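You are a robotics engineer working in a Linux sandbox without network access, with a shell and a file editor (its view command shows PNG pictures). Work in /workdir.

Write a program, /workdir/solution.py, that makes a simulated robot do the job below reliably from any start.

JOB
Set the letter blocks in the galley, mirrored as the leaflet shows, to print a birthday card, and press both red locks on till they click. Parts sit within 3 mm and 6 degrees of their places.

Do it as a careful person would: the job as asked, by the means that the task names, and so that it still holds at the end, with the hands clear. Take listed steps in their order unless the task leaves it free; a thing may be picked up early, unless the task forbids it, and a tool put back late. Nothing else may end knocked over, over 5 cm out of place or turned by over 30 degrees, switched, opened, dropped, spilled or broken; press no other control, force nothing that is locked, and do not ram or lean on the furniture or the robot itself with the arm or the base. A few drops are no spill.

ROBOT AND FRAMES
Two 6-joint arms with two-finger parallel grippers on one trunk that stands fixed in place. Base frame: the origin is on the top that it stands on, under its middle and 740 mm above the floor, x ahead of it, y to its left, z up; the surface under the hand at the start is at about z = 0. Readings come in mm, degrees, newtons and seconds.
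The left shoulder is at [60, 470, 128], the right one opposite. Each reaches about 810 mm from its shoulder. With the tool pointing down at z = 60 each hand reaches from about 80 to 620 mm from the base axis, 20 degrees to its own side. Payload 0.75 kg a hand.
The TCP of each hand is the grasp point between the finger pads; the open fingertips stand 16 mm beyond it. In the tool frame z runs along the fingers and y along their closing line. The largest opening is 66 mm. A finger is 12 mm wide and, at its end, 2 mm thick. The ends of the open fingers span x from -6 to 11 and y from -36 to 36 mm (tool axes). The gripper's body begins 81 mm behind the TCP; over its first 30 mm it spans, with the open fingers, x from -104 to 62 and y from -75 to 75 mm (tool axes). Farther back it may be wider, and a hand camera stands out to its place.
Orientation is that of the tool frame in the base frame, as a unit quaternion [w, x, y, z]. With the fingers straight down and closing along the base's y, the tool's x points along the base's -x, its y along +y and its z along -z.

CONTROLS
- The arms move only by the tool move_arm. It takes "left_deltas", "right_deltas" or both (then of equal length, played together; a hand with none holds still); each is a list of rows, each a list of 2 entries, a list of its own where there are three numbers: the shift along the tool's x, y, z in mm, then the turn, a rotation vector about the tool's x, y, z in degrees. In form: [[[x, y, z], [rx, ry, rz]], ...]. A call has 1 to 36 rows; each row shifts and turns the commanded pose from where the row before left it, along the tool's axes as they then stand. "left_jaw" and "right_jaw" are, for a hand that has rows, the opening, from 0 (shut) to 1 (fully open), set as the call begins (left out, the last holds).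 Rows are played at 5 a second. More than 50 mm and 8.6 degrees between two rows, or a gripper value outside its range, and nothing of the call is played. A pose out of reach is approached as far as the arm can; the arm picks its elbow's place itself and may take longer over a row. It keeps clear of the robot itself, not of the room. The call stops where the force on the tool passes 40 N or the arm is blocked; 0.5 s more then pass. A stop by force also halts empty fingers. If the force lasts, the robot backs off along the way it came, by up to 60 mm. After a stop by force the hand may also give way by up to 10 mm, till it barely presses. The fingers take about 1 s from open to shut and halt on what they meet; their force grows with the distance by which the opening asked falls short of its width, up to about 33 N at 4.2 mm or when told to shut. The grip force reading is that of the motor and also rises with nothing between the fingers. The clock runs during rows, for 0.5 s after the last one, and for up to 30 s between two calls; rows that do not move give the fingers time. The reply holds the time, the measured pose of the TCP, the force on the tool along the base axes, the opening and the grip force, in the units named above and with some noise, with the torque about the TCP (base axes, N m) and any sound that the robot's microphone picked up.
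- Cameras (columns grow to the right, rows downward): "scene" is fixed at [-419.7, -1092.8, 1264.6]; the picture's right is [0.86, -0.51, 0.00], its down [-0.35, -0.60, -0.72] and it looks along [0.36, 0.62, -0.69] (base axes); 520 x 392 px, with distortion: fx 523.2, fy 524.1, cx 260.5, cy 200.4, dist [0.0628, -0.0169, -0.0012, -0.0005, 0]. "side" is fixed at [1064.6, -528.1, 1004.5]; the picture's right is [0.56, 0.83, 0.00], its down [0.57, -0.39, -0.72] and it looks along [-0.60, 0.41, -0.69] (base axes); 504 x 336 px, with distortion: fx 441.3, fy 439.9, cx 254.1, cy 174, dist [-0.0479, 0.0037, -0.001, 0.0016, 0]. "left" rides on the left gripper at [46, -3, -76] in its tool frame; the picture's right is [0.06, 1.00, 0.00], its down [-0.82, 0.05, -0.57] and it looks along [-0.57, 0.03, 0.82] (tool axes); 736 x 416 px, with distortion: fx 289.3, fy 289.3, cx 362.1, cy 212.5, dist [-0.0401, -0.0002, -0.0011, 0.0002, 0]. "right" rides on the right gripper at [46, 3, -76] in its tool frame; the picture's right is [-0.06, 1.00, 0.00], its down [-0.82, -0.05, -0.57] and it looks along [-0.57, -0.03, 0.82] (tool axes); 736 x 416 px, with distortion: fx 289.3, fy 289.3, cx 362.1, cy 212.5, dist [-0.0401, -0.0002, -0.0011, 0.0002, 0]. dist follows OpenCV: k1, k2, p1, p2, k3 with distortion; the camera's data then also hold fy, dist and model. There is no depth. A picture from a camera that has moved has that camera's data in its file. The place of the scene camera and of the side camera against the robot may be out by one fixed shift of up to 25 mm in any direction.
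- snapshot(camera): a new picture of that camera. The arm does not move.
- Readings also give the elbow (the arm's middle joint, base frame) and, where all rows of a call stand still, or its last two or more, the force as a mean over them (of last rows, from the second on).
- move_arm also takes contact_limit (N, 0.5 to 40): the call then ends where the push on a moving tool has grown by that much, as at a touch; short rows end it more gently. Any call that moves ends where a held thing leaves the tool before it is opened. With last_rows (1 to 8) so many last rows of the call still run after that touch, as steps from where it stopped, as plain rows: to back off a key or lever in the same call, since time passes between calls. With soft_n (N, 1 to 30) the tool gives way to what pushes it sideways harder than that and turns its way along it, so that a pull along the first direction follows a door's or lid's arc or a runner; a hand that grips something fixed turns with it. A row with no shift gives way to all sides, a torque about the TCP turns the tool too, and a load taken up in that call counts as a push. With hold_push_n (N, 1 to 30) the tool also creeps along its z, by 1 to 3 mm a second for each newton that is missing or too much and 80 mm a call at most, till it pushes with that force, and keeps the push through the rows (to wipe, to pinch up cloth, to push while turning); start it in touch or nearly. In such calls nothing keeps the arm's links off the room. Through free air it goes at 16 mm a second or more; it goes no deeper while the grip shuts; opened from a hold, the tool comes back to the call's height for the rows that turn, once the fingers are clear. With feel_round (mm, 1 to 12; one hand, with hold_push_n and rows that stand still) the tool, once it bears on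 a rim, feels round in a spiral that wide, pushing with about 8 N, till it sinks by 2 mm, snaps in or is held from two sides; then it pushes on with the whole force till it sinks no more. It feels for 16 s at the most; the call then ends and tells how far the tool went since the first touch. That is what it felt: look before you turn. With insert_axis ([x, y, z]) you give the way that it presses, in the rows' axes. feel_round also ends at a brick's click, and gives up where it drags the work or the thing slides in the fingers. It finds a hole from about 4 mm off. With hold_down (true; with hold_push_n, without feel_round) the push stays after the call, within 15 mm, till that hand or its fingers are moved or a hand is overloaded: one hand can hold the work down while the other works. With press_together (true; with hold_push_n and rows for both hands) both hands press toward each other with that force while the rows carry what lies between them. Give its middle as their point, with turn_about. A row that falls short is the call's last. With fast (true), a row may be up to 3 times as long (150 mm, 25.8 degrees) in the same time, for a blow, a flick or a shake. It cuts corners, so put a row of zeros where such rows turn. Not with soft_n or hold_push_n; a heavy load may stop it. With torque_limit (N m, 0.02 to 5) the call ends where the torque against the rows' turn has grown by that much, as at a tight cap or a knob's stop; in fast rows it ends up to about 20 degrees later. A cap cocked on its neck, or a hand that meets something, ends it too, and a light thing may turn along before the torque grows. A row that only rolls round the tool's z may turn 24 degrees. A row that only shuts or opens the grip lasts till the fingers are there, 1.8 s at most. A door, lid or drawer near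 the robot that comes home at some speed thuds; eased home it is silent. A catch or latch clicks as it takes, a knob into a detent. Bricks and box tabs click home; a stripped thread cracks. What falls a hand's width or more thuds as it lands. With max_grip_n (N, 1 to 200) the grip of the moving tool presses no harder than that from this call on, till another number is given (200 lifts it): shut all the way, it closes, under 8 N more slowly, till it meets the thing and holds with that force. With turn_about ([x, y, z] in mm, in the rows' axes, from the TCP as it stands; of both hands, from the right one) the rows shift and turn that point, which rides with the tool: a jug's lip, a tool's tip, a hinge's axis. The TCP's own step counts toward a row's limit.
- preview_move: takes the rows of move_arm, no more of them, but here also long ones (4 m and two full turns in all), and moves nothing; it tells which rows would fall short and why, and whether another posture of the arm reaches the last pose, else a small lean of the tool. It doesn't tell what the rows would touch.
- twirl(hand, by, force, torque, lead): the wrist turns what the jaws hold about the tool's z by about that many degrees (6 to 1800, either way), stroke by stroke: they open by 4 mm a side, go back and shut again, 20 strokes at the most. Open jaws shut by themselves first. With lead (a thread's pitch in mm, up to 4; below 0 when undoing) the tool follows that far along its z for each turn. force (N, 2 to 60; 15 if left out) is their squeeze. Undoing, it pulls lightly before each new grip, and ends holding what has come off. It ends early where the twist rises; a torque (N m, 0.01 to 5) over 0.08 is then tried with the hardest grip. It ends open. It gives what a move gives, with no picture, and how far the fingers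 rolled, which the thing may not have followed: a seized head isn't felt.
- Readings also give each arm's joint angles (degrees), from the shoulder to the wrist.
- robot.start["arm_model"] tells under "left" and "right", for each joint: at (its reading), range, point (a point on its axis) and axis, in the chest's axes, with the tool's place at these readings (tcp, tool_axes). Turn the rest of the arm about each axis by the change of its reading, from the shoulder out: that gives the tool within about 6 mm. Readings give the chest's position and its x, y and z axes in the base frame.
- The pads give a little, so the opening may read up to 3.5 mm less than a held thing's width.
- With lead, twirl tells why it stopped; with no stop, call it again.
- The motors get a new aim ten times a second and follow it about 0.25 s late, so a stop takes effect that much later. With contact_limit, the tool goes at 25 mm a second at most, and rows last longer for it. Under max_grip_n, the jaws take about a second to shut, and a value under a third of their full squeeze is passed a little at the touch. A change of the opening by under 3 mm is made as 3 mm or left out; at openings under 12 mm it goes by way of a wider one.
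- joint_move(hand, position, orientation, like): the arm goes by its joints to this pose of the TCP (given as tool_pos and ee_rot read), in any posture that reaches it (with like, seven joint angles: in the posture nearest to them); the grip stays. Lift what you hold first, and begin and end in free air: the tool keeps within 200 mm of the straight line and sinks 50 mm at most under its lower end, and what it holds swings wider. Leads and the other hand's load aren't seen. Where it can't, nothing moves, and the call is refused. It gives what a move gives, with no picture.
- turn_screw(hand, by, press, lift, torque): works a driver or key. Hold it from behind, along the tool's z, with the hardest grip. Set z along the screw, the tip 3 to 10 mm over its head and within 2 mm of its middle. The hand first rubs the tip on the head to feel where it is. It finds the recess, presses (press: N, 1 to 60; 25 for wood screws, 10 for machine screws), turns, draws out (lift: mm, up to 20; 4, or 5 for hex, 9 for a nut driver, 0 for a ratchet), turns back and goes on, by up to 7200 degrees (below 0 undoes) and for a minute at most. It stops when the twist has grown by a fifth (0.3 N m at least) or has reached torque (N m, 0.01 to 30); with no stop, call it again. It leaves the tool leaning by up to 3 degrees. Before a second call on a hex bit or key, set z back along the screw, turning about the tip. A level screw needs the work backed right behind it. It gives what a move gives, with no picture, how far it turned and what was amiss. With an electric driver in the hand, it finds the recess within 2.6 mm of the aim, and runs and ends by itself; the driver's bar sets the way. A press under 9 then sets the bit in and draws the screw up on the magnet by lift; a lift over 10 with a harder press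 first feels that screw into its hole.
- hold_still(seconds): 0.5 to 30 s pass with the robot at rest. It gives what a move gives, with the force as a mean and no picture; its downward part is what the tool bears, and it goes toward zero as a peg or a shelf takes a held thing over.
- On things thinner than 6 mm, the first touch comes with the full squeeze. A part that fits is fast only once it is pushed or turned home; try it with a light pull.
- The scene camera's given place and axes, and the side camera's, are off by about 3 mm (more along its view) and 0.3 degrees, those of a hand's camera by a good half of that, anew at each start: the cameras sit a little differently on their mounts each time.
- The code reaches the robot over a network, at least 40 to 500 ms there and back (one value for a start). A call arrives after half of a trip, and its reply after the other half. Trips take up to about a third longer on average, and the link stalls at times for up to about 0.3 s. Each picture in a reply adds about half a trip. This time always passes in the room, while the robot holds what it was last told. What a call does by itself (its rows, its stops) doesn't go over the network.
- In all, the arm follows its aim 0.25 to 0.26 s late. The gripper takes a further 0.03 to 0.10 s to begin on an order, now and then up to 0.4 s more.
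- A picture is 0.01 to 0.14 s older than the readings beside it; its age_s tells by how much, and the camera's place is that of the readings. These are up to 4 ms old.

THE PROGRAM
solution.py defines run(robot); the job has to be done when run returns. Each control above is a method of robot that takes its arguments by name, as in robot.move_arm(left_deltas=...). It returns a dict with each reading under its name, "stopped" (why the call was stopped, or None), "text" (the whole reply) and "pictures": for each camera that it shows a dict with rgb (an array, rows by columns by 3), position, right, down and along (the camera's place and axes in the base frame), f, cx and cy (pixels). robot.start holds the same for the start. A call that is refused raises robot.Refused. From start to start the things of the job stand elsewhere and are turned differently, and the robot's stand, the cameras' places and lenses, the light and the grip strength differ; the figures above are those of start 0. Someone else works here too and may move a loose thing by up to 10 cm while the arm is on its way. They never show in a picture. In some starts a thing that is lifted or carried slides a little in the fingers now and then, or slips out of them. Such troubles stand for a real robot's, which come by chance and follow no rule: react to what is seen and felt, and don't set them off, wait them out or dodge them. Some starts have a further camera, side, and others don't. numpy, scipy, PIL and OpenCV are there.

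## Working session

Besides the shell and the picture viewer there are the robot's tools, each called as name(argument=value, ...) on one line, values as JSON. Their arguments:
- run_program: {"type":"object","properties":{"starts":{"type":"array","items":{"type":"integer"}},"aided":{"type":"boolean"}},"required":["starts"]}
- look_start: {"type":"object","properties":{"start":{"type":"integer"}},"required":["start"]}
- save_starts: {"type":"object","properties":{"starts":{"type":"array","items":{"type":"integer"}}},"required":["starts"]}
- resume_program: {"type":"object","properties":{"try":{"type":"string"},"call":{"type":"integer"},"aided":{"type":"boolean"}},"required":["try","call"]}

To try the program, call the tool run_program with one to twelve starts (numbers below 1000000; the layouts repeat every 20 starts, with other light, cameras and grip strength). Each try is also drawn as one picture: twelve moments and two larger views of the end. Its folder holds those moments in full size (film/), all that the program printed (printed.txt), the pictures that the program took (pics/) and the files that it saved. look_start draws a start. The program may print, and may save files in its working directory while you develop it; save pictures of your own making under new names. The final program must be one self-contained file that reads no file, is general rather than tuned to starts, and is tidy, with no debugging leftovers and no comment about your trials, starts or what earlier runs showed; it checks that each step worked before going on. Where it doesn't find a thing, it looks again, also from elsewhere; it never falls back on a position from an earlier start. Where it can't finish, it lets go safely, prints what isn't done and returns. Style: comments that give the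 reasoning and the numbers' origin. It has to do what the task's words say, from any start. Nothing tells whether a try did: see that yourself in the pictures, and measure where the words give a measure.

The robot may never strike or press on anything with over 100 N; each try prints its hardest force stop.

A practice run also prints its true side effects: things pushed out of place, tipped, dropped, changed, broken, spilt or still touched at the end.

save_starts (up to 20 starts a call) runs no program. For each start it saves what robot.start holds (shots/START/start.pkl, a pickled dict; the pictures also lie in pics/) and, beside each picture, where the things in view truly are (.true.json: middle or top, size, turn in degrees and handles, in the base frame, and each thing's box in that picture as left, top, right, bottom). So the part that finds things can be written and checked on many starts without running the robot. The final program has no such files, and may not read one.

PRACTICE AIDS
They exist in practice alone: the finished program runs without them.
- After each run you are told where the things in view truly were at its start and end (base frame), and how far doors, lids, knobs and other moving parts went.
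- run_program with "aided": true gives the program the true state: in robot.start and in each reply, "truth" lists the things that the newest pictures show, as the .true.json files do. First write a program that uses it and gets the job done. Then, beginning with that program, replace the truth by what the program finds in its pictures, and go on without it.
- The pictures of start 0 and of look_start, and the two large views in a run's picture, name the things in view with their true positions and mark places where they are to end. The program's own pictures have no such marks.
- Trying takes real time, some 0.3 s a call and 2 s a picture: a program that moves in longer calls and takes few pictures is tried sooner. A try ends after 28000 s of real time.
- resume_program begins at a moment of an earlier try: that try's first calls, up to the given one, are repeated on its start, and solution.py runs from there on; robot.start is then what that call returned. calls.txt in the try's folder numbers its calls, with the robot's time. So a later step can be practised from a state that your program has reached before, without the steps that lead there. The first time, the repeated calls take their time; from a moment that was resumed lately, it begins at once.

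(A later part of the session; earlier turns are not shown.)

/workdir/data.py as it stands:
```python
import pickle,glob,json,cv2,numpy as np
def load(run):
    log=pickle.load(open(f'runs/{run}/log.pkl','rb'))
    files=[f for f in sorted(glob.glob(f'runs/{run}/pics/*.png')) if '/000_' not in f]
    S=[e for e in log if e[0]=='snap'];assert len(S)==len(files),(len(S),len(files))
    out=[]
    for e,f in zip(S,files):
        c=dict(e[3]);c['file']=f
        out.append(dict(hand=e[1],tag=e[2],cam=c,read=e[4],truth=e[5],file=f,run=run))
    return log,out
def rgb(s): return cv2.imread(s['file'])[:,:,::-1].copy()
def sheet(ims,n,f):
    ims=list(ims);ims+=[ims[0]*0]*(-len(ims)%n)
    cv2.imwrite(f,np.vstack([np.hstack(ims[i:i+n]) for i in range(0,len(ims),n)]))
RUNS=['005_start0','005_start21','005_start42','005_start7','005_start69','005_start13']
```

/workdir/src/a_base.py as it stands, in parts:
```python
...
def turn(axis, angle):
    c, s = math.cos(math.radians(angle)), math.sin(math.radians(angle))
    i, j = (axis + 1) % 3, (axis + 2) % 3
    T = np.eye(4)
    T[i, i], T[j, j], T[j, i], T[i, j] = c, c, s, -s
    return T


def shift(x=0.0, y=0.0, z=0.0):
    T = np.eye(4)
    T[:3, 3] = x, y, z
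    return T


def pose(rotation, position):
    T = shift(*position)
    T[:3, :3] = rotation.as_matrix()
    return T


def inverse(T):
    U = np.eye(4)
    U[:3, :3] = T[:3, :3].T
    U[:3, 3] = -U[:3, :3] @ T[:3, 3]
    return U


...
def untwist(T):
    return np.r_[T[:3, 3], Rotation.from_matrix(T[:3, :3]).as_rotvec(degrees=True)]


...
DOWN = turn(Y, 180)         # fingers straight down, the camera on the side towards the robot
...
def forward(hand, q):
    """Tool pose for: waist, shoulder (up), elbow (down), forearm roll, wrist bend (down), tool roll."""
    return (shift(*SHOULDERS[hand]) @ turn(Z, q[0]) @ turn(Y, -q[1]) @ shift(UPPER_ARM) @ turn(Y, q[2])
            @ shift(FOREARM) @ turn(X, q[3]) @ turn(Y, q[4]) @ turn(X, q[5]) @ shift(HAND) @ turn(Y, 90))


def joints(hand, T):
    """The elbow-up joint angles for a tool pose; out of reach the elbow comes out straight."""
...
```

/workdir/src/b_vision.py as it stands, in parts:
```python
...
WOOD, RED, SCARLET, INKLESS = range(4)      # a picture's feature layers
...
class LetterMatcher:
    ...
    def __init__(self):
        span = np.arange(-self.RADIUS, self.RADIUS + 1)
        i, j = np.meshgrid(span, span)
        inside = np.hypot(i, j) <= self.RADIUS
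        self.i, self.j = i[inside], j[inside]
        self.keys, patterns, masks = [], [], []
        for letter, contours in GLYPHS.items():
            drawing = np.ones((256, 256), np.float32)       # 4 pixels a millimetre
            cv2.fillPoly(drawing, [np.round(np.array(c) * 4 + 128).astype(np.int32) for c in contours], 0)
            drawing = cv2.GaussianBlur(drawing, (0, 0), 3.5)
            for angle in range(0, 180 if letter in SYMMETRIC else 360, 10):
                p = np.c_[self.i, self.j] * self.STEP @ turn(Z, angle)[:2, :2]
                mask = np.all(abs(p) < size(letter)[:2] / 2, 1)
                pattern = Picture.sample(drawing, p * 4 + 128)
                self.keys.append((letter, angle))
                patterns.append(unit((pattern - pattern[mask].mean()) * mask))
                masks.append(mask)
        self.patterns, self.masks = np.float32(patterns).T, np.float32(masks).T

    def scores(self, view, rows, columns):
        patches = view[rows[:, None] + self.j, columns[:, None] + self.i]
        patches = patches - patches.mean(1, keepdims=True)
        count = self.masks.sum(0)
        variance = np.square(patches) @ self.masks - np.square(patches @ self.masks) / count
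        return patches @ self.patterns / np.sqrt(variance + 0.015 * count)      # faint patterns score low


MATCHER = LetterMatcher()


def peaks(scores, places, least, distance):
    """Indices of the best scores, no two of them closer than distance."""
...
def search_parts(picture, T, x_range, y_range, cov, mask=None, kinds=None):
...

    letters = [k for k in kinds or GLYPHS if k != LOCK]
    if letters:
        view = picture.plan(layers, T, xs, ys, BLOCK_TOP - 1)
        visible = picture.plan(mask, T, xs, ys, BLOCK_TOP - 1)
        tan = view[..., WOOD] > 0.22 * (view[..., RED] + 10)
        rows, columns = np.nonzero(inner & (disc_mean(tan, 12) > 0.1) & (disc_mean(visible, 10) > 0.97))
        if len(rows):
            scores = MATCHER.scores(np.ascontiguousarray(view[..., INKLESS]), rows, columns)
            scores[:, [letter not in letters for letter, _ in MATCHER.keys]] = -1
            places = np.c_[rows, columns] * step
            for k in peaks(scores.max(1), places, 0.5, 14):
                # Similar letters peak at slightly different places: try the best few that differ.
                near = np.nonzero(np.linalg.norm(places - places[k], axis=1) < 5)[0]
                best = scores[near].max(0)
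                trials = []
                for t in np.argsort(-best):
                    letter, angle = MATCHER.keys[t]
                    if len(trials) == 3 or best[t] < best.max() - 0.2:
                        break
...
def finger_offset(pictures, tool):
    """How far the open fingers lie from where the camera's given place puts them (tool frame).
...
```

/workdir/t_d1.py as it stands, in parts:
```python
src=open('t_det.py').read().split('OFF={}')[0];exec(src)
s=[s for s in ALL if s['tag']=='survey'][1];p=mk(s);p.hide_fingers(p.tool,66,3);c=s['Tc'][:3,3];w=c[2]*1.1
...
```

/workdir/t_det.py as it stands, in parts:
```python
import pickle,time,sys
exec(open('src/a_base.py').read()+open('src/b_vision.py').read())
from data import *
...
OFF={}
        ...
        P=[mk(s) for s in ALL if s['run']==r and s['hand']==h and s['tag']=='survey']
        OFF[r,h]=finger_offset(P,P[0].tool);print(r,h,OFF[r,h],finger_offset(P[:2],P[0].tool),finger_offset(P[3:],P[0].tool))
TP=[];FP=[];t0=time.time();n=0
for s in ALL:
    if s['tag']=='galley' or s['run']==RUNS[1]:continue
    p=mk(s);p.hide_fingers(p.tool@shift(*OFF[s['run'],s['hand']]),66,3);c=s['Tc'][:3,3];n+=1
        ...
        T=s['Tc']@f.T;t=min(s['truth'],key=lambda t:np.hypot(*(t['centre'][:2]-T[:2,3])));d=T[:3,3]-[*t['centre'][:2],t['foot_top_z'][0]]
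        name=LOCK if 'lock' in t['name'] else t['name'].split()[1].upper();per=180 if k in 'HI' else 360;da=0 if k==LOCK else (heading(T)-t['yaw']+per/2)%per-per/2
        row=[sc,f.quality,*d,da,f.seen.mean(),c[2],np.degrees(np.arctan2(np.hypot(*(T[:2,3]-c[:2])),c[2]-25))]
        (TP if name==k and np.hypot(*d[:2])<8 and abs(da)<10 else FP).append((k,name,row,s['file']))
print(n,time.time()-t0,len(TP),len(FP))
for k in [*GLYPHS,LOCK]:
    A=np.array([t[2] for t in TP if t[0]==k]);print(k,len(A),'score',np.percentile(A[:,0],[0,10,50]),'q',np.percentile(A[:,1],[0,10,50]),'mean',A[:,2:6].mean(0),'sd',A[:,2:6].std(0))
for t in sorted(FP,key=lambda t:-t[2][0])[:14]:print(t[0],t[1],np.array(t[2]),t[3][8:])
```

View /workdir/v/a.png

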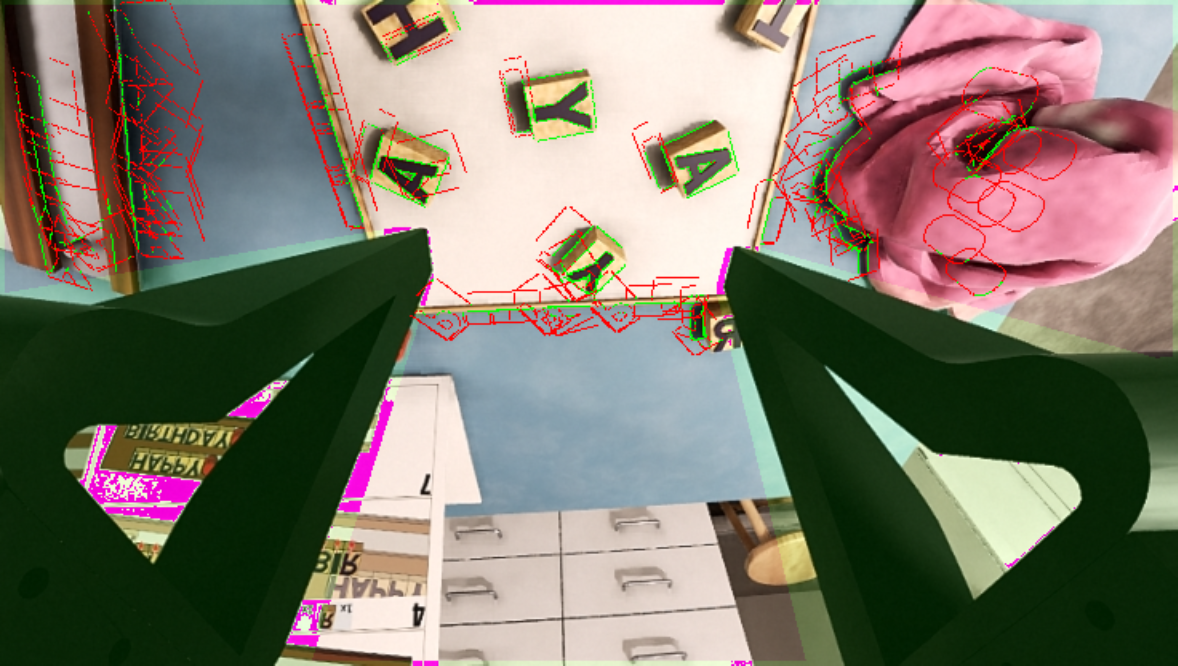

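```bash
cd /workdir; python3 - <<'E'
s=open('src/b_vision.py').read()
s=s.replace('''        self.patterns, self.masks = np.float32(patterns).T, np.float32(masks).T

    def scores(self, view, rows, columns):
        patches = view[rows[:, None] + self.j, columns[:, None] + self.i]
        patches = patches - patches.mean(1, keepdims=True)
        count = self.masks.sum(0)
        variance = np.square(patches) @ self.masks - np.square(patches @ self.masks) / count
        return patches @ self.patterns / np.sqrt(variance + 0.015 * count)      # faint patterns score low
''','''        self.patterns, self.masks = np.float32(patterns).T, np.float32(masks).T
        bare = np.maximum(self.patterns, 0)
        self.bare = bare / bare.sum(0)

    def scores(self, view, tan, rows, columns):
        """Faint patterns score low, and so do those that aren't tan round the letter."""
        around = rows[:, None] + self.j, columns[:, None] + self.i
        patches = view[around] - view[around].mean(1, keepdims=True)
        count = self.masks.sum(0)
        variance = np.square(patches) @ self.masks - np.square(patches @ self.masks) / count
        match = patches @ self.patterns / np.sqrt(variance + 0.015 * count)
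        return match * np.minimum(1, np.float32(tan[around]) @ self.bare / 0.7)
''')
s=s.replace("MATCHER.scores(np.ascontiguousarray(view[..., INKLESS]), rows, columns)","MATCHER.scores(view[..., INKLESS], tan, rows, columns)")
s=s.replace("peaks(scores.max(1), places, 0.5, 14)","peaks(scores.max(1), places, 0.55, 14)")
open('src/b_vision.py','w').write(s)
s=open('t_det.py').read()
s=s.replace(";print(r,h,OFF[r,h],finger_offset(P[:2],P[0].tool),finger_offset(P[3:],P[0].tool))","")
s=s.replace("    A=np.array([t[2] for t in TP if t[0]==k]);print","    A=np.array([t[2] for t in TP if t[0]==k])\n    if len(A):print")
s=s.replace("if s['tag']=='galley' or s['run']==RUNS[1]:continue","if s['tag']=='galley' or s['run'] in RUNS[1:3]:continue")
open('t_det.py','w').write(s)
E
python3 t_det.py
```

```text
160 40.77665972709656 42 998
lock 42 score [1.31 1.73 1.91] q [0.49 0.86 0.97] mean [ 0.56  1.13 -4.99  0.  ] sd [3.17 2.29 1.88 0.  ]
lock lock [  1.96   1.    -8.99   7.26  -5.14   0.     1.   198.72  34.16] _start7/pics/023_left.png
lock lock [  1.96   1.     9.38   4.61  -3.27   0.     1.   191.23  16.04] _start13/pics/181_right.png
lock lock [  1.96   1.    -8.71   6.53  -5.22   0.     0.79 154.08  40.57] _start7/pics/043_left.png
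lock lock [  1.95   1.     9.17   4.25  -3.68   0.     1.   148.18  18.31] _start13/pics/183_right.png
D lock [  1.95   1.     0.19   1.6   -0.31   0.53   1.   194.82  18.95] _start7/pics/149_right.png
Y lock [  1.94   0.99  -0.05   0.24  -0.9    0.27   1.   154.51  15.13] _start69/pics/055_left.png
Y lock [  1.94   1.    -7.46   4.64  -1.49   1.1    1.   285.52  16.73] _start7/pics/007_left.png
lock lock [  1.94   1.     9.22   3.55  -0.55   0.     1.   288.2   27.11] _start13/pics/142_right.png
lock lock [  1.93   1.     9.06   4.55  -0.72   0.     1.   288.52  28.62] _start13/pics/139_right.png
D lock [  1.93   1.    -3.06  -0.97  -1.41  -0.5    1.   195.31  14.67] _start0/pics/174_right.png
B lock [  1.93   1.    -1.64  -0.79  -1.22  -0.49   1.   154.72  15.36] _start0/pics/160_right.png
D lock [  1.93   1.     2.91   3.26  -2.74   0.81   1.   188.19  16.27] _start69/pics/176_right.png
B lock [  1.93   1.     0.44   1.26  -0.35   0.68   1.   153.23  14.91] _start7/pics/163_right.png
Y lock [  1.93   0.99  -7.98   4.75  -1.17   1.16   1.   190.85  11.33] _start7/pics/029_left.png
```

```bash
cd /workdir; sed -i "s/LOCK if 'lock' in t\['name'\]/LOCK if 'line' in t['name']/; s/np.hypot(\*d\[:2\])<8/np.hypot(*d[:2])<15/" t_det.py; python3 t_det.py
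```

```text
160 47.008777141571045 444 596
H 52 score [0.96 1.65 1.77] q [0.4  0.84 0.97] mean [-0.56  1.97 -1.03  0.43] sd [4.87 2.77 1.17 0.57]
A 59 score [1.47 1.6  1.84] q [0.76 0.85 0.97] mean [-2.05  2.35 -1.51  0.39] sd [5.4  2.48 1.34 0.75]
P 62 score [1.42 1.71 1.82] q [0.75 0.85 0.95] mean [ 2.78  1.47 -2.65  0.36] sd [3.42 2.03 1.25 0.58]
Y 53 score [1.43 1.69 1.86] q [0.84 0.9  0.98] mean [-1.31  2.03 -1.84  0.11] sd [5.44 2.35 1.15 0.87]
B 27 score [1.55 1.59 1.8 ] q [0.77 0.84 0.97] mean [ 3.37  2.42 -1.42  0.22] sd [3.75 2.28 0.86 0.45]
I 43 score [1.35 1.47 1.73] q [0.7  0.75 0.93] mean [ 3.36  0.85 -2.72  0.27] sd [4.38 2.42 1.07 0.57]
R 34 score [1.48 1.55 1.74] q [0.79 0.86 0.96] mean [-2.31  1.74 -1.26  0.66] sd [5.49 2.87 1.36 0.51]
T 16 score [1.54 1.64 1.81] q [0.8  0.85 0.95] mean [-1.84  2.77 -0.98  0.68] sd [4.24 2.23 0.97 0.36]
D 40 score [1.45 1.59 1.8 ] q [0.69 0.79 0.94] mean [ 2.68  1.35 -1.91  0.4 ] sd [3.76 1.89 1.32 0.56]
lock 58 score [1.31 1.75 1.91] q [0.49 0.89 1.  ] mean [ 0.8   2.32 -4.49  0.  ] sd [5.76 2.84 2.07 0.  ]
lock lock [  1.9    1.   -12.68   8.05  -4.31   0.     1.   180.49  56.23] _start7/pics/017_left.png
lock lock [  1.4    0.4   86.06 160.88  -0.35   0.     1.   292.11  38.47] _start7/pics/014_left.png
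I R [  1.39   0.65   1.03  -0.42  -1.55   0.66   1.   196.16  39.91] _start13/pics/058_left.png
lock Y [  1.36   0.36 -11.02 122.88  -3.86   0.     0.78 301.11  29.11] _start13/pics/014_left.png
lock lock [  1.36   0.38 -18.18 142.45  -2.96   0.     1.   294.58  21.88] _start69/pics/014_left.png
lock lock [  1.35   0.35  11.71  68.71  -1.13   0.     1.   287.93  47.72] _start7/pics/005_left.png
lock lock [  1.35   0.35  31.66  80.07  -5.51   0.     1.   292.23  36.01] _start69/pics/007_left.png
lock lock [  1.33   0.33  27.36  84.54  -1.05   0.     0.72 287.93  49.81] _start7/pics/005_left.png
lock R [  1.32   0.32 -91.09  84.17   1.73   0.     0.81 284.98  14.19] _start0/pics/011_left.png
I H [  1.32   0.6   -8.47   9.24  -2.47   0.86   0.85 160.81  35.24] _start13/pics/030_left.png
lock lock [  1.32   0.32  28.5  140.68  -3.     0.     1.   205.18  55.36] _start69/pics/017_left.png
I D [  1.32   0.63  -5.1    4.57  -2.19  -0.51   1.   195.9   25.75] _start0/pics/163_right.png
I H [  1.31   0.57 -12.54   1.75  -1.37   0.46   1.   182.66  38.02] _start7/pics/053_left.png
I H [  1.3    0.64  -5.56  -4.27   0.24   0.54   1.   205.18  10.45] _start69/pics/017_left.png
```

```bash
cd /workdir; python3 -c "
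import pickle
s=pickle.load(open('shots/0/start.pkl','rb'))
for h in('left','right'):print(s['arm_model'][h]['range'],s['arm_model'][h]['at'])
print([k for k in s])"
cat > probe.py <<'E'
import pickle
def run(robot):
    s=robot.start;rng=np.random.default_rng(0);out=[];mv=[]
    def jm(h,T):
        q=Rotation.from_matrix(T[:3,:3]).as_quat();return robot.joint_move(hand=h,position=T[:3,3].tolist(),orientation=[q[3],q[0],q[1],q[2]],like=s[h+'_joint angles'])
    def rows(P):return [[v[:3].tolist(),v[3:].tolist()] for v in (untwist(inverse(a)@b) for a,b in zip(P,P[1:]))]
    def path(h,A,B,n):
        qa,qb=joints(h,A),joints(h,B);P=[]
        for t in np.linspace(0,1,n+1):
            T=forward(h,qa+(qb-qa)*t);T[:3,3]=A[:3,3]+(B[:3,3]-A[:3,3])*t;P.append(T)
        return P
    jm('left',shift(260,420,220)@DOWN);A=shift(380,-330,120)@DOWN;jm('right',A);h='right'
    for k in range(420):
        if k<300:
            r=rng.uniform(90,260);a=np.radians(rng.uniform(-20,110));p=[60+r*np.cos(a),-470+r*np.sin(a),rng.choice([27,75])]
        else:p=[rng.uniform(70,220),rng.uniform(-120,60),rng.choice([27,75])]
        B=shift(*p)@turn(Z,rng.uniform(-180,180))@turn(Y,rng.choice([0,0,-15,15,-30,30]))@DOWN;q=joints(h,B)
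        if abs(q[5])>168 or q[2]<15 or q[4]>122:continue
        P=path(h,A,B,12);out.append((P,robot.preview_move(right_deltas=rows(P))['text']))
    aim=A
    def go(B,n,hold):
        nonlocal aim
        R=rows(path(h,aim,B,n))+[[[0,0,0],[0,0,0]]]*hold;r=robot.move_arm(right_deltas=R);aim=B;r.pop('truth',0);mv.append((B,hold,r))
    for p in([330,-300,60],[300,-50,60],[300,55,60],[230,-400,60]):
        B=shift(*p)@DOWN;go(B,12,0)
        for _ in range(3):go(B,1,0)
        q=joints(h,B)
        for j,st in((1,.25),(4,.1),(3,.1),(0,.12),(2,.3)):
            for d in [1]*7+[-1]*11:
                q[j]+=d*st;go(forward(h,q),1,0)
    pickle.dump((out,mv),open('log.pkl','wb'))
E
cat src/a_base.py probe.py > solution.py
```

```text
[[-175.0, 175.0], [-104.0, 70.0], [0.0, 0.0], [2.0, 178.0], [-175.0, 175.0], [-105.0, 126.0], [-175.0, 175.0]] [56.54, 44.52, 0.0, 24.26, 0.07, 112.67, 56.05]
[[-175.0, 175.0], [-104.0, 70.0], [0.0, 0.0], [2.0, 178.0], [-175.0, 175.0], [-105.0, 126.0], [-175.0, 175.0]] [38.43, -1.48, 0.0, 85.84, 0.03, 96.83, 38.76]
['stopped', 'text', 'time', 'left_tool_pos', 'left_ee_rot', 'left_wrist_force', 'left_wrist_torque', 'left_gripper_width', 'left_finger_force', 'left_joint angles', 'left_elbow', 'right_tool_pos', 'right_ee_rot', 'right_wrist_force', 'right_wrist_torque', 'right_gripper_width', 'right_finger_force', 'right_joint angles', 'right_elbow', 'chest position', 'chest axes', 'pictures', 'arm_model']
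```

run_program(starts=[0], aided=true)

```text
start 0: the program ran to its end; ended at 320 s after 773 calls; force stops 0; side effects: none; picture: runs/006_start0/film.png
truly, at the start (base frame, mm): type galley middle [269.0, -50.0, 10.0], turned 154.0 degrees; letter h block middle [257.0, 177.0, 17.0], turned 24.0 degrees; letter a block middle [329.0, 327.0, 17.0], turned 25.0 degrees; letter p block middle [386.0, -256.0, 17.0], turned 109.0 degrees; letter p block middle [290.0, -224.0, 17.0], turned -146.0 degrees; letter y block middle [298.0, 247.0, 17.0], turned 8.0 degrees; letter b block middle [298.0, -309.0, 17.0], turned 178.0 degrees; letter i block middle [397.0, -350.0, 17.0], turned 94.0 degrees; letter r block middle [457.0, 365.0, 12.0], turned 100.0 degrees; letter t block middle [254.0, 355.0, 17.0], turned -114.0 degrees; letter h block middle [289.0, -404.0, 17.0], turned 108.0 degrees; letter d block middle [346.0, -386.0, 17.0], turned 107.0 degrees; letter a block middle [328.0, 160.0, 17.0], turned 150.0 degrees; letter y block middle [394.0, 265.0, 17.0], turned -132.0 degrees; line lock middle [455.0, 114.0, 13.0], turned 52.0 degrees; line lock middle [243.0, -343.0, 18.0], turned 150.0 degrees
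truly, at the end (base frame, mm): type galley middle [269.0, -50.0, 10.0], turned 154.0 degrees; letter h block middle [257.0, 177.0, 17.0], turned 24.0 degrees; letter a block middle [329.0, 327.0, 17.0], turned 25.0 degrees; letter p block middle [386.0, -256.0, 17.0], turned 109.0 degrees; letter p block middle [290.0, -224.0, 17.0], turned -146.0 degrees; letter y block middle [298.0, 247.0, 17.0], turned 8.0 degrees; letter b block middle [298.0, -309.0, 17.0], turned 178.0 degrees; letter i block middle [397.0, -350.0, 17.0], turned 94.0 degrees; letter r block middle [457.0, 365.0, 12.0], turned 100.0 degrees; letter t block middle [254.0, 355.0, 17.0], turned -114.0 degrees; letter h block middle [289.0, -404.0, 17.0], turned 108.0 degrees; letter d block middle [346.0, -386.0, 17.0], turned 107.0 degrees; letter a block middle [328.0, 160.0, 17.0], turned 150.0 degrees; letter y block middle [394.0, 265.0, 17.0], turned -132.0 degrees; line lock middle [455.0, 114.0, 13.0], turned 52.0 degrees; line lock middle [243.0, -343.0, 18.0], turned 150.0 degrees
```

```bash
cd /workdir; cat > an.py <<'E'
exec(open('src/a_base.py').read())
import pickle,re,collections
np.set_printoptions(linewidth=200,suppress=True,precision=2)
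out,mv=pickle.load(open('runs/006_start0/log.pkl','rb'))
print(collections.Counter(re.sub(r'[-\d.]+','#',t)[:170] for P,t in out).most_common(6))
print([t for P,t in out if 'short' in t][0])
h='right'
def q_(r):q=r[h+'_ee_rot'];return joints(h,pose(Rotation.from_quat([*q[1:],q[0]]),r[h+'_tool_pos']))
A=np.array([[*q_(r),*r[h+'_joint angles']] for B,_,r in mv]);print(np.array([np.polyfit(A[:,6+k],A[:,j],1) for j,k in((0,0),(1,1),(2,3),(3,4),(4,5),(5,6))]).T, [np.std(A[:,j]-np.polyval(np.polyfit(A[:,6+k],A[:,j],1),A[:,6+k])).round(2) for j,k in((0,0),(1,1),(2,3),(3,4),(4,5),(5,6))])
for b in range(4):
    M=mv[b*94:(b+1)*94];Q=np.array([q_(r) for B,_,r in M]);C=np.array([joints(h,B) for B,_,r in M]);print(Q[0],'lag',*(C-Q)[:4])
    for i,j in enumerate((1,4,3,0,2)):
        k=slice(4+18*i,22+18*i);print('  ',j,' '.join(f'{x:5.2f}' for x in (C-Q)[k,j]),'| other moved',np.ptp(Q[k],axis=0))
E
python3 an.py
```

```text
[('every row is in reach', 277), ("right hand would fall short: row #, #, # (row #: the arm would meet the robot's body; short by # mm and # degrees; no clear posture reaches the last pose from here)", 28), ("right hand would fall short: row # (row #: the arm would meet the robot's body; short by # mm and # degrees; no clear posture reaches the last pose from here; it does wit", 25), ("right hand would fall short: row #, #, #, # (row #: the arm would meet the robot's body; short by # mm and # degrees; no clear posture reaches the last pose from here)", 21), ("right hand would fall short: row #, # (row #: the arm would meet the robot's body; short by # mm and # degrees; no clear posture reaches the last pose from here)", 15), ("right hand would fall short: row #, #, #, #, # (row #: the arm would meet the robot's body; short by # mm and # degrees; no clear posture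 reaches the last pose from here)", 7)]
right hand would fall short: row 9, 10, 11, 12 (row 9: the arm would meet the robot's body; short by 6.0 mm and 2.0 degrees; no clear posture reaches the last pose from here)
[[  1.    -1.     1.     0.99   1.     1.  ]
 [  0.    78.78 -11.14  -0.03  -0.05   0.06]] [np.float64(0.05), np.float64(0.06), np.float64(0.09), np.float64(0.06), np.float64(0.08), np.float64(0.07)]
[ 32.04  76.53 110.75   0.06  56.29  32.  ] lag [ 0.16  0.37 -0.19 -0.06  0.05  0.19] [ 0.14  0.36 -0.25 -0.06  0.1   0.17] [ 0.14  0.35 -0.29 -0.06  0.13  0.18] [ 0.17  0.41 -0.24 -0.13  0.04  0.25]
   1  0.67  0.87  1.09  1.07  1.02  1.23  1.10  0.78  0.60  0.31  0.03  0.21  0.03 -0.01 -0.04  0.29  0.06 -0.17 | other moved [0.2  1.55 0.6  0.28 0.58 0.28]
   4  0.05 -0.01 -0.13 -0.01  0.09  0.19  0.26  0.17  0.07 -0.13 -0.25 -0.21 -0.30 -0.34 -0.13  0.18  0.08 -0.01 | other moved [0.19 0.12 0.12 0.22 0.94 0.32]
   3  0.10  0.20  0.30  0.02  0.12  0.22  0.32  0.22  0.12  0.02 -0.08 -0.18 -0.28 -0.07 -0.02 -0.12 -0.22 -0.09 | other moved [0.11 0.08 0.06 0.69 0.26 0.3 ]
   0 -0.02  0.10  0.12  0.13  0.24  0.18  0.07 -0.12 -0.20 -0.32 -0.42 -0.35 -0.45 -0.38 -0.22 -0.33 -0.41 -0.44 | other moved [0.88 0.06 0.12 0.29 0.2  0.31]
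   2 -0.31 -0.18 -0.05 -0.14 -0.16 -0.23 -0.38 -0.77 -0.96 -1.03 -1.18 -0.77 -0.95 -1.12 -1.00 -0.94 -0.95 -0.80 | other moved [0.33 0.14 2.97 0.46 0.43 0.51]
[60.35 49.48 70.56 -0.18 70.14 60.19] lag [-0.1  -0.46 -2.23  0.18  0.54  0.07] [-0.1  -0.39 -2.03  0.18  0.41  0.06] [-0.1  -0.36 -1.92  0.18  0.34  0.07] [-0.11 -0.33 -1.87  0.18  0.32  0.06]
   1  0.04  0.23  0.50  0.79  1.01  1.29  1.53  1.28  0.95  0.69  0.47  0.23  0.50  0.29  0.56  0.32  0.57  0.33 | other moved [0.08 1.63 0.71 0.13 0.52 0.12]
   4  0.20  0.30  0.37 -0.03  0.05  0.33  0.45  0.15  0.05 -0.04 -0.11 -0.24 -0.00 -0.11 -0.19  0.04 -0.05 -0.03 | other moved [0.08 0.25 0.14 0.18 0.82 0.13]
   3  0.27 -0.03 -0.03  0.07  0.17  0.07  0.06 -0.04 -0.20 -0.19 -0.29 -0.01 -0.11 -0.21 -0.33 -0.43 -0.07 -0.17 | other moved [0.07 0.26 0.29 0.93 0.51 0.12]
   0 -0.01  0.10  0.20  0.22  0.24  0.28  0.17  0.04 -0.06 -0.19 -0.31 -0.31 -0.36 -0.39 -0.30 -0.42 -0.35 -0.41 | other moved [0.75 0.12 0.26 0.07 0.43 0.21]
   2 -0.39 -0.51 -0.28 -0.28 -0.43 -0.02 -0.29 -0.56 -0.93 -1.16 -0.86 -1.05 -0.74 -0.98 -0.67 -0.87 -0.69 -0.96 | other moved [0.08 0.1  2.67 0.19 0.69 0.18]
[65.35 25.21 27.36 -0.21 89.14 65.58] lag [ 0.09 -0.22 -2.85  0.21  1.33 -0.15] [ 0.06  0.18 -2.03  0.    0.83 -0.17] [ 0.06  0.22 -1.94  0.    0.77 -0.17] [ 0.06  0.26 -1.86  0.    0.74 -0.17]
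   1  0.69  0.81  1.06  1.43  1.64  1.95  2.18  1.94  1.57  1.29  1.17  0.90  0.73  0.46  0.55  0.29  0.72  0.59 | other moved [0.08 1.31 1.42 0.25 1.3  0.16]
   4  0.11  0.22 -0.52 -0.44 -0.26 -0.14 -0.27  0.08 -0.03 -0.11 -0.27 -0.25  0.17  0.09  0.06 -0.04  0.95  0.85 | other moved [0.08 0.77 2.08 0.24 2.22 0.1 ]
   3  0.09  0.15  0.20  0.13  0.18  0.29  0.39  0.30  0.20  0.10 -0.00 -0.10 -0.10 -0.21 -0.35 -0.45 -0.05 -0.05 | other moved [0.05 0.27 1.11 0.67 1.02 0.25]
   0  0.08  0.16  0.24  0.18  0.22  0.30  0.30  0.15 -0.01 -0.12 -0.25 -0.35 -0.41 -0.39 -0.44 -0.43 -0.43 -0.39 | other moved [0.7  0.3  1.83 0.26 1.19 0.35]
   2 -0.03  0.06  0.14 -0.36  0.14 -0.43 -0.20  1.06  0.24  0.75  0.44 -0.07 -0.22 -0.65 -0.56 -0.82 -0.20 -0.61 | other moved [0.17 0.64 3.   0.17 1.59 0.25]
[ 22.75 101.48 136.65  -0.35  55.33  22.95] lag [-0.37  0.84 -0.47  0.35  0.81 -0.57] [-0.23  0.79 -0.5   0.3   0.7  -0.4 ] [-0.21  0.76 -0.52  0.3   0.69 -0.38] [-0.22  0.76 -0.55  0.3   0.71 -0.4 ]
   1  0.86  0.83  0.76  0.88  0.86  0.89  0.45  0.12 -0.12 -0.31 -0.04 -0.27  0.21 -0.07  0.11 -0.13  0.01 -0.11 | other moved [0.45 2.27 0.1  0.48 0.74 0.95]
   4 -0.04  0.05  0.03  0.13  0.04  0.12  0.24  0.06 -0.15 -0.28 -0.20 -0.14 -0.24 -0.35 -0.44 -0.48 -0.34 -0.44 | other moved [0.66 0.45 0.13 0.46 0.64 0.84]
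   3 -0.04  0.03  0.13  0.23  0.33  0.53  0.62  0.47  0.26  0.09 -0.01 -0.03 -0.13  0.13 -0.04 -0.14 -0.24 -0.34 | other moved [0.63 0.29 0.13 0.44 0.39 1.12]
   0 -0.09  0.03  0.09  0.20  0.22  0.35  0.44  0.33  0.22  0.10 -0.06 -0.17 -0.16 -0.17 -0.07 -0.01  0.05 -0.09 | other moved [0.82 0.23 0.16 0.07 0.47 0.61]
   2 -0.20 -0.24 -0.19 -0.11 -0.16 -0.22 -0.24 -0.53 -0.75 -0.97 -0.95 -1.09 -1.03 -1.21 -1.22 -1.13 -1.00 -0.93 | other moved [0.41 0.38 2.61 0.36 0.39 0.44]
```

```bash
cd /workdir; cat >> an.py <<'E'
print()
for b,i in((2,1),(2,3),(3,0),(0,1)):
    M=mv[b*94:(b+1)*94][3+18*i:22+18*i];print('posture',b,'test',i)
    for B,_,r in M:
        q=r[h+'_ee_rot'];T=pose(Rotation.from_quat([*q[1:],q[0]]),r[h+'_tool_pos']);print(joints(h,B)-q_(r),r[h+'_joint angles'],T[:3,3]-B[:3,3],r['time'],r[h+'_wrist_force'])
E
python3 an.py | tail -81; grep -n "move_arm" runs/006_start0/calls.txt | sed -n '250,252p' | cut -c1-300
```

```text
posture 2 test 1
[ 0.02  0.59 -0.48  0.08 -0.03 -0.09] [65.4, 55.3, 0.0, 36.3, 0.0, 90.4, 65.5] [-0.67 -2.64 -8.44] 191.1 [-0.5, -2.1, 2.6]
[ 0.01  0.58 -0.53  0.08  0.11 -0.1 ] [65.4, 55.3, 0.0, 36.3, 0.0, 90.4, 65.5] [-0.63 -2.32 -8.54] 191.9 [-2.6, -6.9, 2.5]
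[ 0.01  0.58 -0.55  0.08  0.22 -0.1 ] [65.4, 55.3, 0.0, 36.3, 0.0, 90.4, 65.5] [-0.48 -2.01 -8.65] 192.6 [-2.9, -6.9, 1.2]
[ 0.06  1.   -0.21 -0.01 -0.52 -0.17] [65.4, 55.9, 0.0, 35.6, 0.0, 91.5, 65.5] [ -1.14  -3.89 -10.96] 193.4 [-8.8, -19.9, -1.3]
[ 0.06  1.   -0.19 -0.01 -0.44 -0.17] [65.4, 56.0, 0.0, 35.6, 0.0, 91.6, 65.5] [ -0.99  -3.57 -10.87] 194.1 [-8.7, -21.3, -0.4]
[ 0.07  1.01 -0.15 -0.05 -0.26 -0.16] [65.4, 56.0, 0.0, 35.6, 0.0, 91.5, 65.5] [ -0.75  -2.86 -10.87] 194.9 [-0.5, -2.8, 1.7]
[ 0.07  1.02 -0.17 -0.05 -0.14 -0.16] [65.4, 56.0, 0.0, 35.6, 0.0, 91.5, 65.5] [ -0.6   -2.54 -10.98] 195.6 [-1.6, -3.1, 0.5]
[ 0.05  1.18  0.13 -0.01 -0.27 -0.18] [65.4, 56.0, 0.0, 35.6, 0.0, 91.5, 65.5] [ -0.46  -2.22 -11.09] 196.4 [-1.9, -4.0, 1.5]
[-0.01  1.28 -0.07  0.05  0.08 -0.12] [65.4, 56.0, 0.0, 35.9, 0.0, 90.9, 65.5] [ -0.7   -1.74 -13.18] 197.1 [5.0, 10.2, 2.3]
[ 0.03  1.18 -0.32 -0.   -0.03 -0.08] [65.4, 56.0, 0.0, 36.0, 0.0, 91.1, 65.5] [ -0.95  -2.86 -13.37] 197.9 [-4.0, -6.6, -0.6]
[ 0.03  1.16 -0.35 -0.   -0.11 -0.09] [65.4, 56.0, 0.0, 35.9, 0.0, 91.1, 65.5] [ -1.19  -3.17 -13.37] 198.6 [-3.3, -7.3, -0.4]
[-0.    1.35 -0.06  0.1  -0.27 -0.12] [65.4, 56.0, 0.0, 36.0, 0.0, 90.9, 65.5] [ -1.04  -2.99 -13.76] 199.4 [5.4, 10.2, 1.8]
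[-0.01  1.13 -0.5   0.14 -0.25 -0.13] [65.4, 56.0, 0.0, 36.1, 0.0, 91.0, 65.5] [ -1.48  -4.11 -13.85] 200.2 [-2.8, -5.7, 0.4]
[-0.01  1.2  -0.43 -0.09  0.17 -0.12] [65.4, 56.0, 0.0, 36.1, 0.1, 90.4, 65.5] [ -1.53  -2.32 -14.24] 200.9 [5.4, 12.3, 1.6]
[-0.01  1.2  -0.45 -0.09  0.09 -0.12] [65.4, 56.0, 0.0, 36.1, 0.1, 90.4, 65.5] [ -1.67  -2.64 -14.34] 201.7 [4.9, 10.7, 2.3]
[-0.01  1.14 -0.58 -0.09  0.06 -0.13] [65.4, 56.0, 0.0, 36.2, 0.1, 90.4, 65.5] [ -1.91  -3.06 -14.43] 202.4 [4.1, 10.4, 2.2]
[-0.01  1.14 -0.58 -0.09 -0.04 -0.13] [65.4, 56.0, 0.0, 36.2, 0.1, 90.4, 65.5] [ -2.06  -3.37 -14.42] 203.2 [4.4, 10.0, 1.9]
[-0.02  1.22 -1.94 -0.05  0.95 -0.13] [65.4, 56.0, 0.0, 37.7, 0.1, 89.2, 65.5] [ -2.7   -5.09 -22.32] 203.9 [9.8, 20.1, -0.6]
[-0.02  1.22 -1.94 -0.05  0.85 -0.13] [65.4, 56.0, 0.0, 37.7, 0.1, 89.2, 65.5] [ -2.85  -5.41 -22.32] 204.7 [5.2, 10.1, -1.6]
posture 2 test 3
[-0.04  1.11 -1.26 -0.05 -0.01 -0.16] [65.4, 55.9, 0.0, 37.1, -0.3, 90.0, 65.5] [ -3.12  -5.53 -17.62] 218.4 [-3.8, -8.3, -2.3]
[ 0.08  1.15 -1.17 -0.05 -0.06 -0.16] [65.5, 55.9, 0.0, 37.0, -0.3, 90.0, 65.5] [ -2.02  -5.93 -17.52] 219.1 [-3.6, -6.8, -3.7]
[ 0.16  1.15 -1.74  0.06  0.8  -0.21] [65.5, 55.9, 0.0, 37.6, -0.4, 89.1, 65.5] [ -0.52  -5.64 -20.52] 219.9 [10.0, 18.5, -0.6]
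[ 0.24  0.93 -2.2   0.01  0.9  -0.14] [65.6, 55.8, 0.0, 37.7, -0.4, 89.3, 65.5] [ -0.42  -6.83 -20.72] 220.6 [-3.2, -5.7, -3.9]
[ 0.18  1.22 -1.62  0.11  0.65 -0.09] [65.7, 55.8, 0.0, 37.7, -0.4, 89.2, 65.5] [ -0.31  -5.93 -20.62] 221.4 [7.1, 14.8, -0.2]
[ 0.22  0.99 -1.75 -0.1   0.46 -0.05] [65.8, 55.8, 0.0, 37.4, -0.3, 89.7, 65.5] [ -0.91  -6.53 -18.92] 222.2 [-5.3, -11.9, -2.6]
[ 0.3   1.12 -1.28 -0.1   0.12 -0.08] [65.8, 55.8, 0.0, 37.2, -0.3, 89.8, 65.5] [ -0.01  -6.52 -17.82] 222.9 [-5.9, -14.0, -2.2]
[ 0.3   0.99 -1.52 -0.15  0.33 -0.09] [66.0, 55.8, 0.0, 37.1, -0.3, 89.8, 65.5] [ -0.1   -6.41 -17.72] 223.7 [-1.1, -3.5, -0.9]
[ 0.15  0.98 -1.25 -0.1   0.21 -0.12] [66.0, 55.8, 0.0, 36.9, -0.3, 90.0, 65.5] [ -1.11  -5.32 -16.32] 224.4 [-6.6, -15.9, -1.5]
[-0.01  1.05 -0.57 -0.09 -0.15 -0.15] [66.0, 55.8, 0.0, 36.3, -0.3, 90.3, 65.5] [ -2.01  -3.63 -13.52] 225.2 [-8.5, -18.5, -1.9]
[-0.12  1.01 -0.6  -0.09 -0.16 -0.15] [66.0, 55.8, 0.0, 36.3, -0.3, 90.4, 65.5] [ -3.11  -3.23 -13.22] 225.9 [-8.6, -16.8, -1.9]
[-0.25  1.05 -0.53 -0.09 -0.2  -0.04] [66.0, 55.8, 0.0, 36.2, -0.2, 90.3, 65.3] [ -4.22  -2.63 -13.22] 226.7 [-4.8, -10.2, -1.0]
[-0.35  1.03 -0.58  0.03  0.14 -0.03] [66.0, 55.8, 0.0, 36.2, -0.3, 90.0, 65.3] [ -4.42  -1.44 -13.32] 227.4 [-0.8, -0.2, 0.3]
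[-0.41  0.93 -0.89 -0.07  0.3   0.04] [66.0, 55.8, 0.0, 36.4, -0.3, 90.0, 65.3] [ -5.42  -1.43 -13.92] 228.3 [-0.7, -0.6, -0.4]
[-0.39  1.02 -0.75  0.03  0.05  0.06] [65.8, 55.8, 0.0, 36.4, -0.3, 90.1, 65.3] [ -5.12  -2.13 -14.12] 229.0 [-6.9, -12.2, -0.7]
[-0.44  0.95 -0.88 -0.02  0.21  0.01] [65.7, 55.8, 0.0, 36.4, -0.3, 90.1, 65.3] [ -5.72  -1.62 -14.12] 229.8 [-2.0, -3.9, 0.9]
[-0.43  1.04 -0.44  0.03 -0.24  0.14] [65.6, 55.9, 0.0, 36.1, -0.4, 90.4, 65.3] [ -5.51  -1.81 -12.72] 230.5 [-9.1, -17.6, -0.6]
[-0.43  1.06 -0.37  0.03 -0.29  0.04] [65.5, 55.9, 0.0, 36.1, -0.4, 90.4, 65.3] [ -5.41  -1.8  -12.52] 231.3 [-8.6, -17.2, -0.6]
[-0.39  0.94 -0.59  0.04 -0.2   0.08] [65.3, 55.9, 0.0, 36.1, -0.4, 90.4, 65.3] [ -5.2   -2.19 -12.42] 232.0 [-8.1, -17.5, -0.7]
posture 3 test 0
[-0.22  0.76 -0.55  0.3   0.71 -0.4 ] [22.5, -22.8, 0.0, 148.0, -0.2, 55.5, 22.6] [-1.8 -0.9 -4.8] 251.2 [6.3, 4.2, -0.2]
[-0.24  0.86 -0.57  0.25  0.47 -0.38] [22.5, -23.0, 0.0, 148.0, -0.1, 55.7, 22.5] [-2.87 -1.11 -5.2 ] 252.0 [3.9, 4.0, -2.2]
[-0.1   0.83 -0.61  0.1   0.54 -0.16] [22.4, -23.2, 0.0, 148.0, 0.0, 55.7, 22.4] [-2.84 -1.12 -5.31] 252.8 [4.3, 3.7, -2.8]
[-0.03  0.76 -0.62 -0.03  0.26  0.1 ] [22.4, -23.5, 0.0, 148.0, 0.1, 56.0, 22.3] [-3.71 -1.33 -5.11] 253.5 [2.5, 2.2, -3.2]
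[-0.    0.88 -0.53 -0.05  0.3   0.14] [22.4, -23.7, 0.0, 148.0, 0.0, 55.8, 22.3] [-3.17 -1.14 -5.12] 254.3 [4.8, 0.6, -1.7]
[-0.07  0.86 -0.59  0.08  0.05  0.01] [22.4, -23.9, 0.0, 148.0, 0.0, 56.1, 22.3] [-4.23 -1.75 -5.33] 255.1 [3.2, -0.8, -3.6]
[-0.16  0.89 -0.56  0.18  0.01 -0.14] [22.4, -24.1, 0.0, 148.0, -0.1, 56.2, 22.3] [-4.19 -1.75 -5.34] 255.8 [3.3, -0.7, -3.6]
[-0.02  0.45 -0.56  0.06 -0.02  0.06] [22.4, -24.8, 0.0, 148.0, -0.1, 56.2, 22.3] [-3.74 -1.66 -3.95] 256.6 [2.6, 1.6, -2.2]
[-0.06  0.12 -0.59  0.11  0.04 -0.  ] [22.4, -24.8, 0.0, 148.0, -0.1, 56.2, 22.3] [-3.39 -1.55 -3.04] 257.3 [-2.5, -0.7, -1.4]
[-0.09 -0.12 -0.59  0.11  0.05 -0.03] [22.4, -24.8, 0.0, 147.9, -0.1, 56.2, 22.3] [-3.13 -1.35 -2.23] 258.1 [-2.8, -1.2, -0.2]
[ 0.11 -0.31 -0.57 -0.12 -0.09  0.41] [22.2, -24.8, 0.0, 147.9, 0.1, 56.3, 21.9] [-3.27 -1.34 -1.52] 258.9 [-3.2, 1.0, 1.0]
[ 0.14 -0.04 -0.55 -0.08 -0.09  0.41] [22.2, -24.3, 0.0, 147.9, 0.1, 56.3, 21.9] [-3.41 -1.63 -2.31] 259.6 [-3.1, -0.3, 0.5]
[ 0.15 -0.27 -0.54 -0.08 -0.08  0.42] [22.2, -24.3, 0.0, 147.9, 0.1, 56.3, 21.9] [-3.04 -1.52 -1.51] 260.4 [-0.2, -0.1, 0.6]
[ 0.12  0.21 -0.54 -0.13 -0.07  0.42] [22.2, -23.6, 0.0, 147.9, 0.2, 56.3, 21.9] [-3.67 -1.51 -3.  ] 261.1 [-3.4, -1.9, -0.7]
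[ 0.07 -0.07 -0.56 -0.08  0.02  0.34] [22.2, -23.6, 0.0, 147.9, 0.2, 56.2, 21.9] [-3.2 -1.3 -2.2] 261.9 [-1.7, -1.5, 1.5]
[ 0.07  0.11 -0.53 -0.09 -0.2   0.35] [22.3, -23.2, 0.0, 147.9, 0.2, 56.4, 21.9] [-3.92 -1.59 -2.6 ] 262.9 [-1.0, -1.4, 0.5]
[ 0.   -0.13 -0.54 -0.04 -0.07  0.25] [22.3, -23.2, 0.0, 147.9, 0.2, 56.3, 21.9] [-3.34 -1.27 -1.9 ] 263.6 [0.7, -1.5, 0.7]
[ 0.21  0.01 -0.56 -0.24 -0.08  0.57] [22.3, -22.7, 0.0, 147.9, 0.2, 56.3, 21.9] [-3.66 -1.46 -2.4 ] 264.4 [-4.6, -0.8, -0.7]
[ 0.12 -0.11 -0.52 -0.16 -0.15  0.45] [22.3, -22.6, 0.0, 147.9, 0.2, 56.3, 21.9] [-3.48 -1.34 -1.8 ] 265.1 [-3.3, -1.5, 0.8]
posture 0 test 1
[-0.01 -0.17 -0.78 -0.15  0.33 -0.03] [32.2, 2.8, 0.0, 122.4, 0.1, 56.2, 32.2] [-3.35 -1.54 -2.34] 44.2 [-1.6, -0.3, 2.9]
[-0.04  0.14 -0.66 -0.1   0.05 -0.1 ] [32.2, 3.0, 0.0, 122.4, 0.1, 56.5, 32.2] [-3.86 -1.86 -3.55] 45.0 [-5.4, -2.4, 0.9]
[-0.02  0.26 -0.63 -0.13 -0.01 -0.06] [32.2, 3.1, 0.0, 122.4, 0.1, 56.6, 32.2] [-4.06 -1.97 -4.06] 45.8 [-3.0, -0.2, 0.9]
[-0.05  0.24 -0.59 -0.09 -0.13 -0.12] [32.2, 3.1, 0.0, 122.4, 0.1, 56.7, 32.2] [-4.17 -1.98 -3.76] 46.5 [-0.8, -0.5, 0.0]
[-0.05  0.25 -0.6  -0.09 -0.01 -0.12] [32.2, 3.1, 0.0, 122.4, 0.1, 56.7, 32.2] [-3.88 -1.8  -3.87] 47.3 [0.4, -0.4, 1.4]
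[-0.06  0.24 -0.61 -0.09  0.09 -0.13] [32.2, 3.1, 0.0, 122.4, 0.1, 56.7, 32.2] [-3.68 -1.61 -3.88] 48.0 [1.7, 0.2, 1.6]
[-0.06  0.24 -0.61 -0.09  0.19 -0.13] [32.2, 3.1, 0.0, 122.4, 0.1, 56.7, 32.2] [-3.39 -1.43 -3.89] 48.8 [0.9, -0.3, 1.1]
[-0.17  0.22 -0.67  0.02  0.26 -0.3 ] [32.3, 3.1, 0.0, 122.4, 0.0, 56.9, 32.4] [-3.59 -1.24 -4.  ] 49.5 [-0.1, -1.1, -0.7]
[-0.18  0.2  -0.69  0.02  0.17 -0.31] [32.3, 3.1, 0.0, 122.4, 0.0, 56.9, 32.4] [-3.99 -1.43 -3.99] 50.3 [0.0, -0.8, -0.3]
[-0.18  0.2  -0.69  0.02  0.07 -0.31] [32.3, 3.1, 0.0, 122.4, 0.0, 56.9, 32.4] [-4.28 -1.61 -3.98] 51.0 [-1.1, -2.3, 1.5]
[-0.16  0.23 -0.65 -0.05 -0.13 -0.25] [32.4, 3.1, 0.0, 122.4, 0.0, 57.0, 32.4] [-4.78 -1.8  -3.97] 51.8 [-4.4, -4.0, -1.0]
[-0.16  0.22 -0.64 -0.05 -0.25 -0.25] [32.4, 3.1, 0.0, 122.4, 0.0, 57.0, 32.4] [-5.07 -1.98 -3.86] 52.5 [-3.8, -2.3, 0.5]
[-0.14  0.25 -0.6  -0.09 -0.21 -0.21] [32.4, 3.1, 0.0, 122.4, 0.0, 56.9, 32.4] [-4.76 -1.77 -3.86] 53.3 [-2.4, -1.7, 1.1]
[-0.21  0.26 -0.57  0.09 -0.3  -0.38] [32.4, 3.1, 0.0, 122.4, 0.0, 56.7, 32.4] [-4.76 -1.96 -3.75] 54.0 [-2.8, -2.9, 1.8]
[-0.16  0.24 -0.58 -0.02 -0.34 -0.26] [32.4, 3.1, 0.0, 122.3, 0.0, 56.7, 32.4] [-4.95 -2.04 -3.74] 54.8 [-3.7, -2.2, 1.4]
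[-0.18  0.27 -0.61  0.01 -0.13 -0.3 ] [32.4, 3.1, 0.0, 122.3, 0.0, 56.5, 32.4] [-4.55 -1.73 -4.04] 55.5 [-0.5, 0.0, 1.2]
[-0.16  0.27 -0.6   0.    0.18 -0.27] [32.4, 3.1, 0.0, 122.4, 0.0, 56.1, 32.4] [-3.54 -1.21 -4.03] 56.3 [2.8, 1.4, 1.9]
[-0.17  0.26 -0.62  0.    0.08 -0.28] [32.4, 3.1, 0.0, 122.4, 0.0, 56.1, 32.4] [-3.94 -1.4  -4.03] 57.1 [-0.7, -0.7, 1.2]
[-0.16  0.23 -0.65  0.   -0.01 -0.28] [32.4, 3.2, 0.0, 122.4, 0.0, 56.1, 32.4] [-4.33 -1.68 -4.02] 57.8 [-3.4, -1.0, 0.7]
647:647 221.4 s move_arm
648:648 222.2 s move_arm
649:649 222.9 s move_arm
```

```bash
cd /workdir; cat > an2.py <<'E'
exec(open('an.py').read().split("print(coll")[0])
h='right'
def T_(r):q=r[h+'_ee_rot'];return pose(Rotation.from_quat([*q[1:],q[0]]),r[h+'_tool_pos'])
def jac(q):
    T=forward(h,q);J=[]
    for e in np.eye(6):
        U=forward(h,q+e*.01);J.append(np.r_[(U[:3,3]-T[:3,3])/1000,Rotation.from_matrix(U[:3,:3]@T[:3,:3].T).as_rotvec()]/np.radians(.01))
    return np.array(J).T
Q=np.array([joints(h,T_(r)) for B,_,r in mv]);C=np.array([joints(h,B) for B,_,r in mv]);TAU=np.array([jac(q).T@np.r_[r[h+'_wrist_force'],r[h+'_wrist_torque']] for q,(B,_,r) in zip(Q,mv)])
L=C-Q;G=np.arange(len(Q))//94;A=np.eye(4)[G];E=[]
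for j in range(6):
    x=np.linalg.lstsq(np.c_[L[:,j],A],TAU[:,j],rcond=None)[0];print(j,x,np.std(TAU[:,j]-np.c_[L[:,j],A]@x),np.std(TAU[:,j]))
from PIL import Image,ImageDraw
kp=np.array([80,80,80,10,40,10])*np.pi/180
im=Image.new('RGB',(1500,900),'white');d=ImageDraw.Draw(im)
for j in range(6):
    y0=75+150*j;d.line([0,y0,1500,y0],'gray');s=30 if j in(1,2) else 80;x=np.linalg.lstsq(np.c_[L[:,j],A],TAU[:,j],rcond=None)[0]
    d.line([(4*i,y0-s*v) for i,v in enumerate(L[:,j])],'blue');d.line([(4*i,y0+s*v/(1.4 if j<3 else .35)) for i,v in enumerate(TAU[:,j])],'red')
im.save('v/a.png')
E
python3 an2.py
```

```text
0 [-0.66 -0.07 -0.1  -0.   -0.01] 0.2473281897397272 0.26977080942565773
1 [ 0.23  0.09 -0.31 -0.98 -0.14] 0.9680736256999168 1.0242641830979762
2 [-0.97 -0.57  0.28  0.32 -0.38] 1.9052219944643698 2.0143619709806657
3 [-0.33  0.   -0.02  0.04  0.04] 0.16319302282216946 0.1729210253595778
4 [-1.77  0.13  0.8   1.03 -0.21] 1.3347777204076656 1.474529700791934
5 [ 0.01  0.01 -0.02 -0.02  0.01] 0.06812476190027905 0.0693867144305911
```

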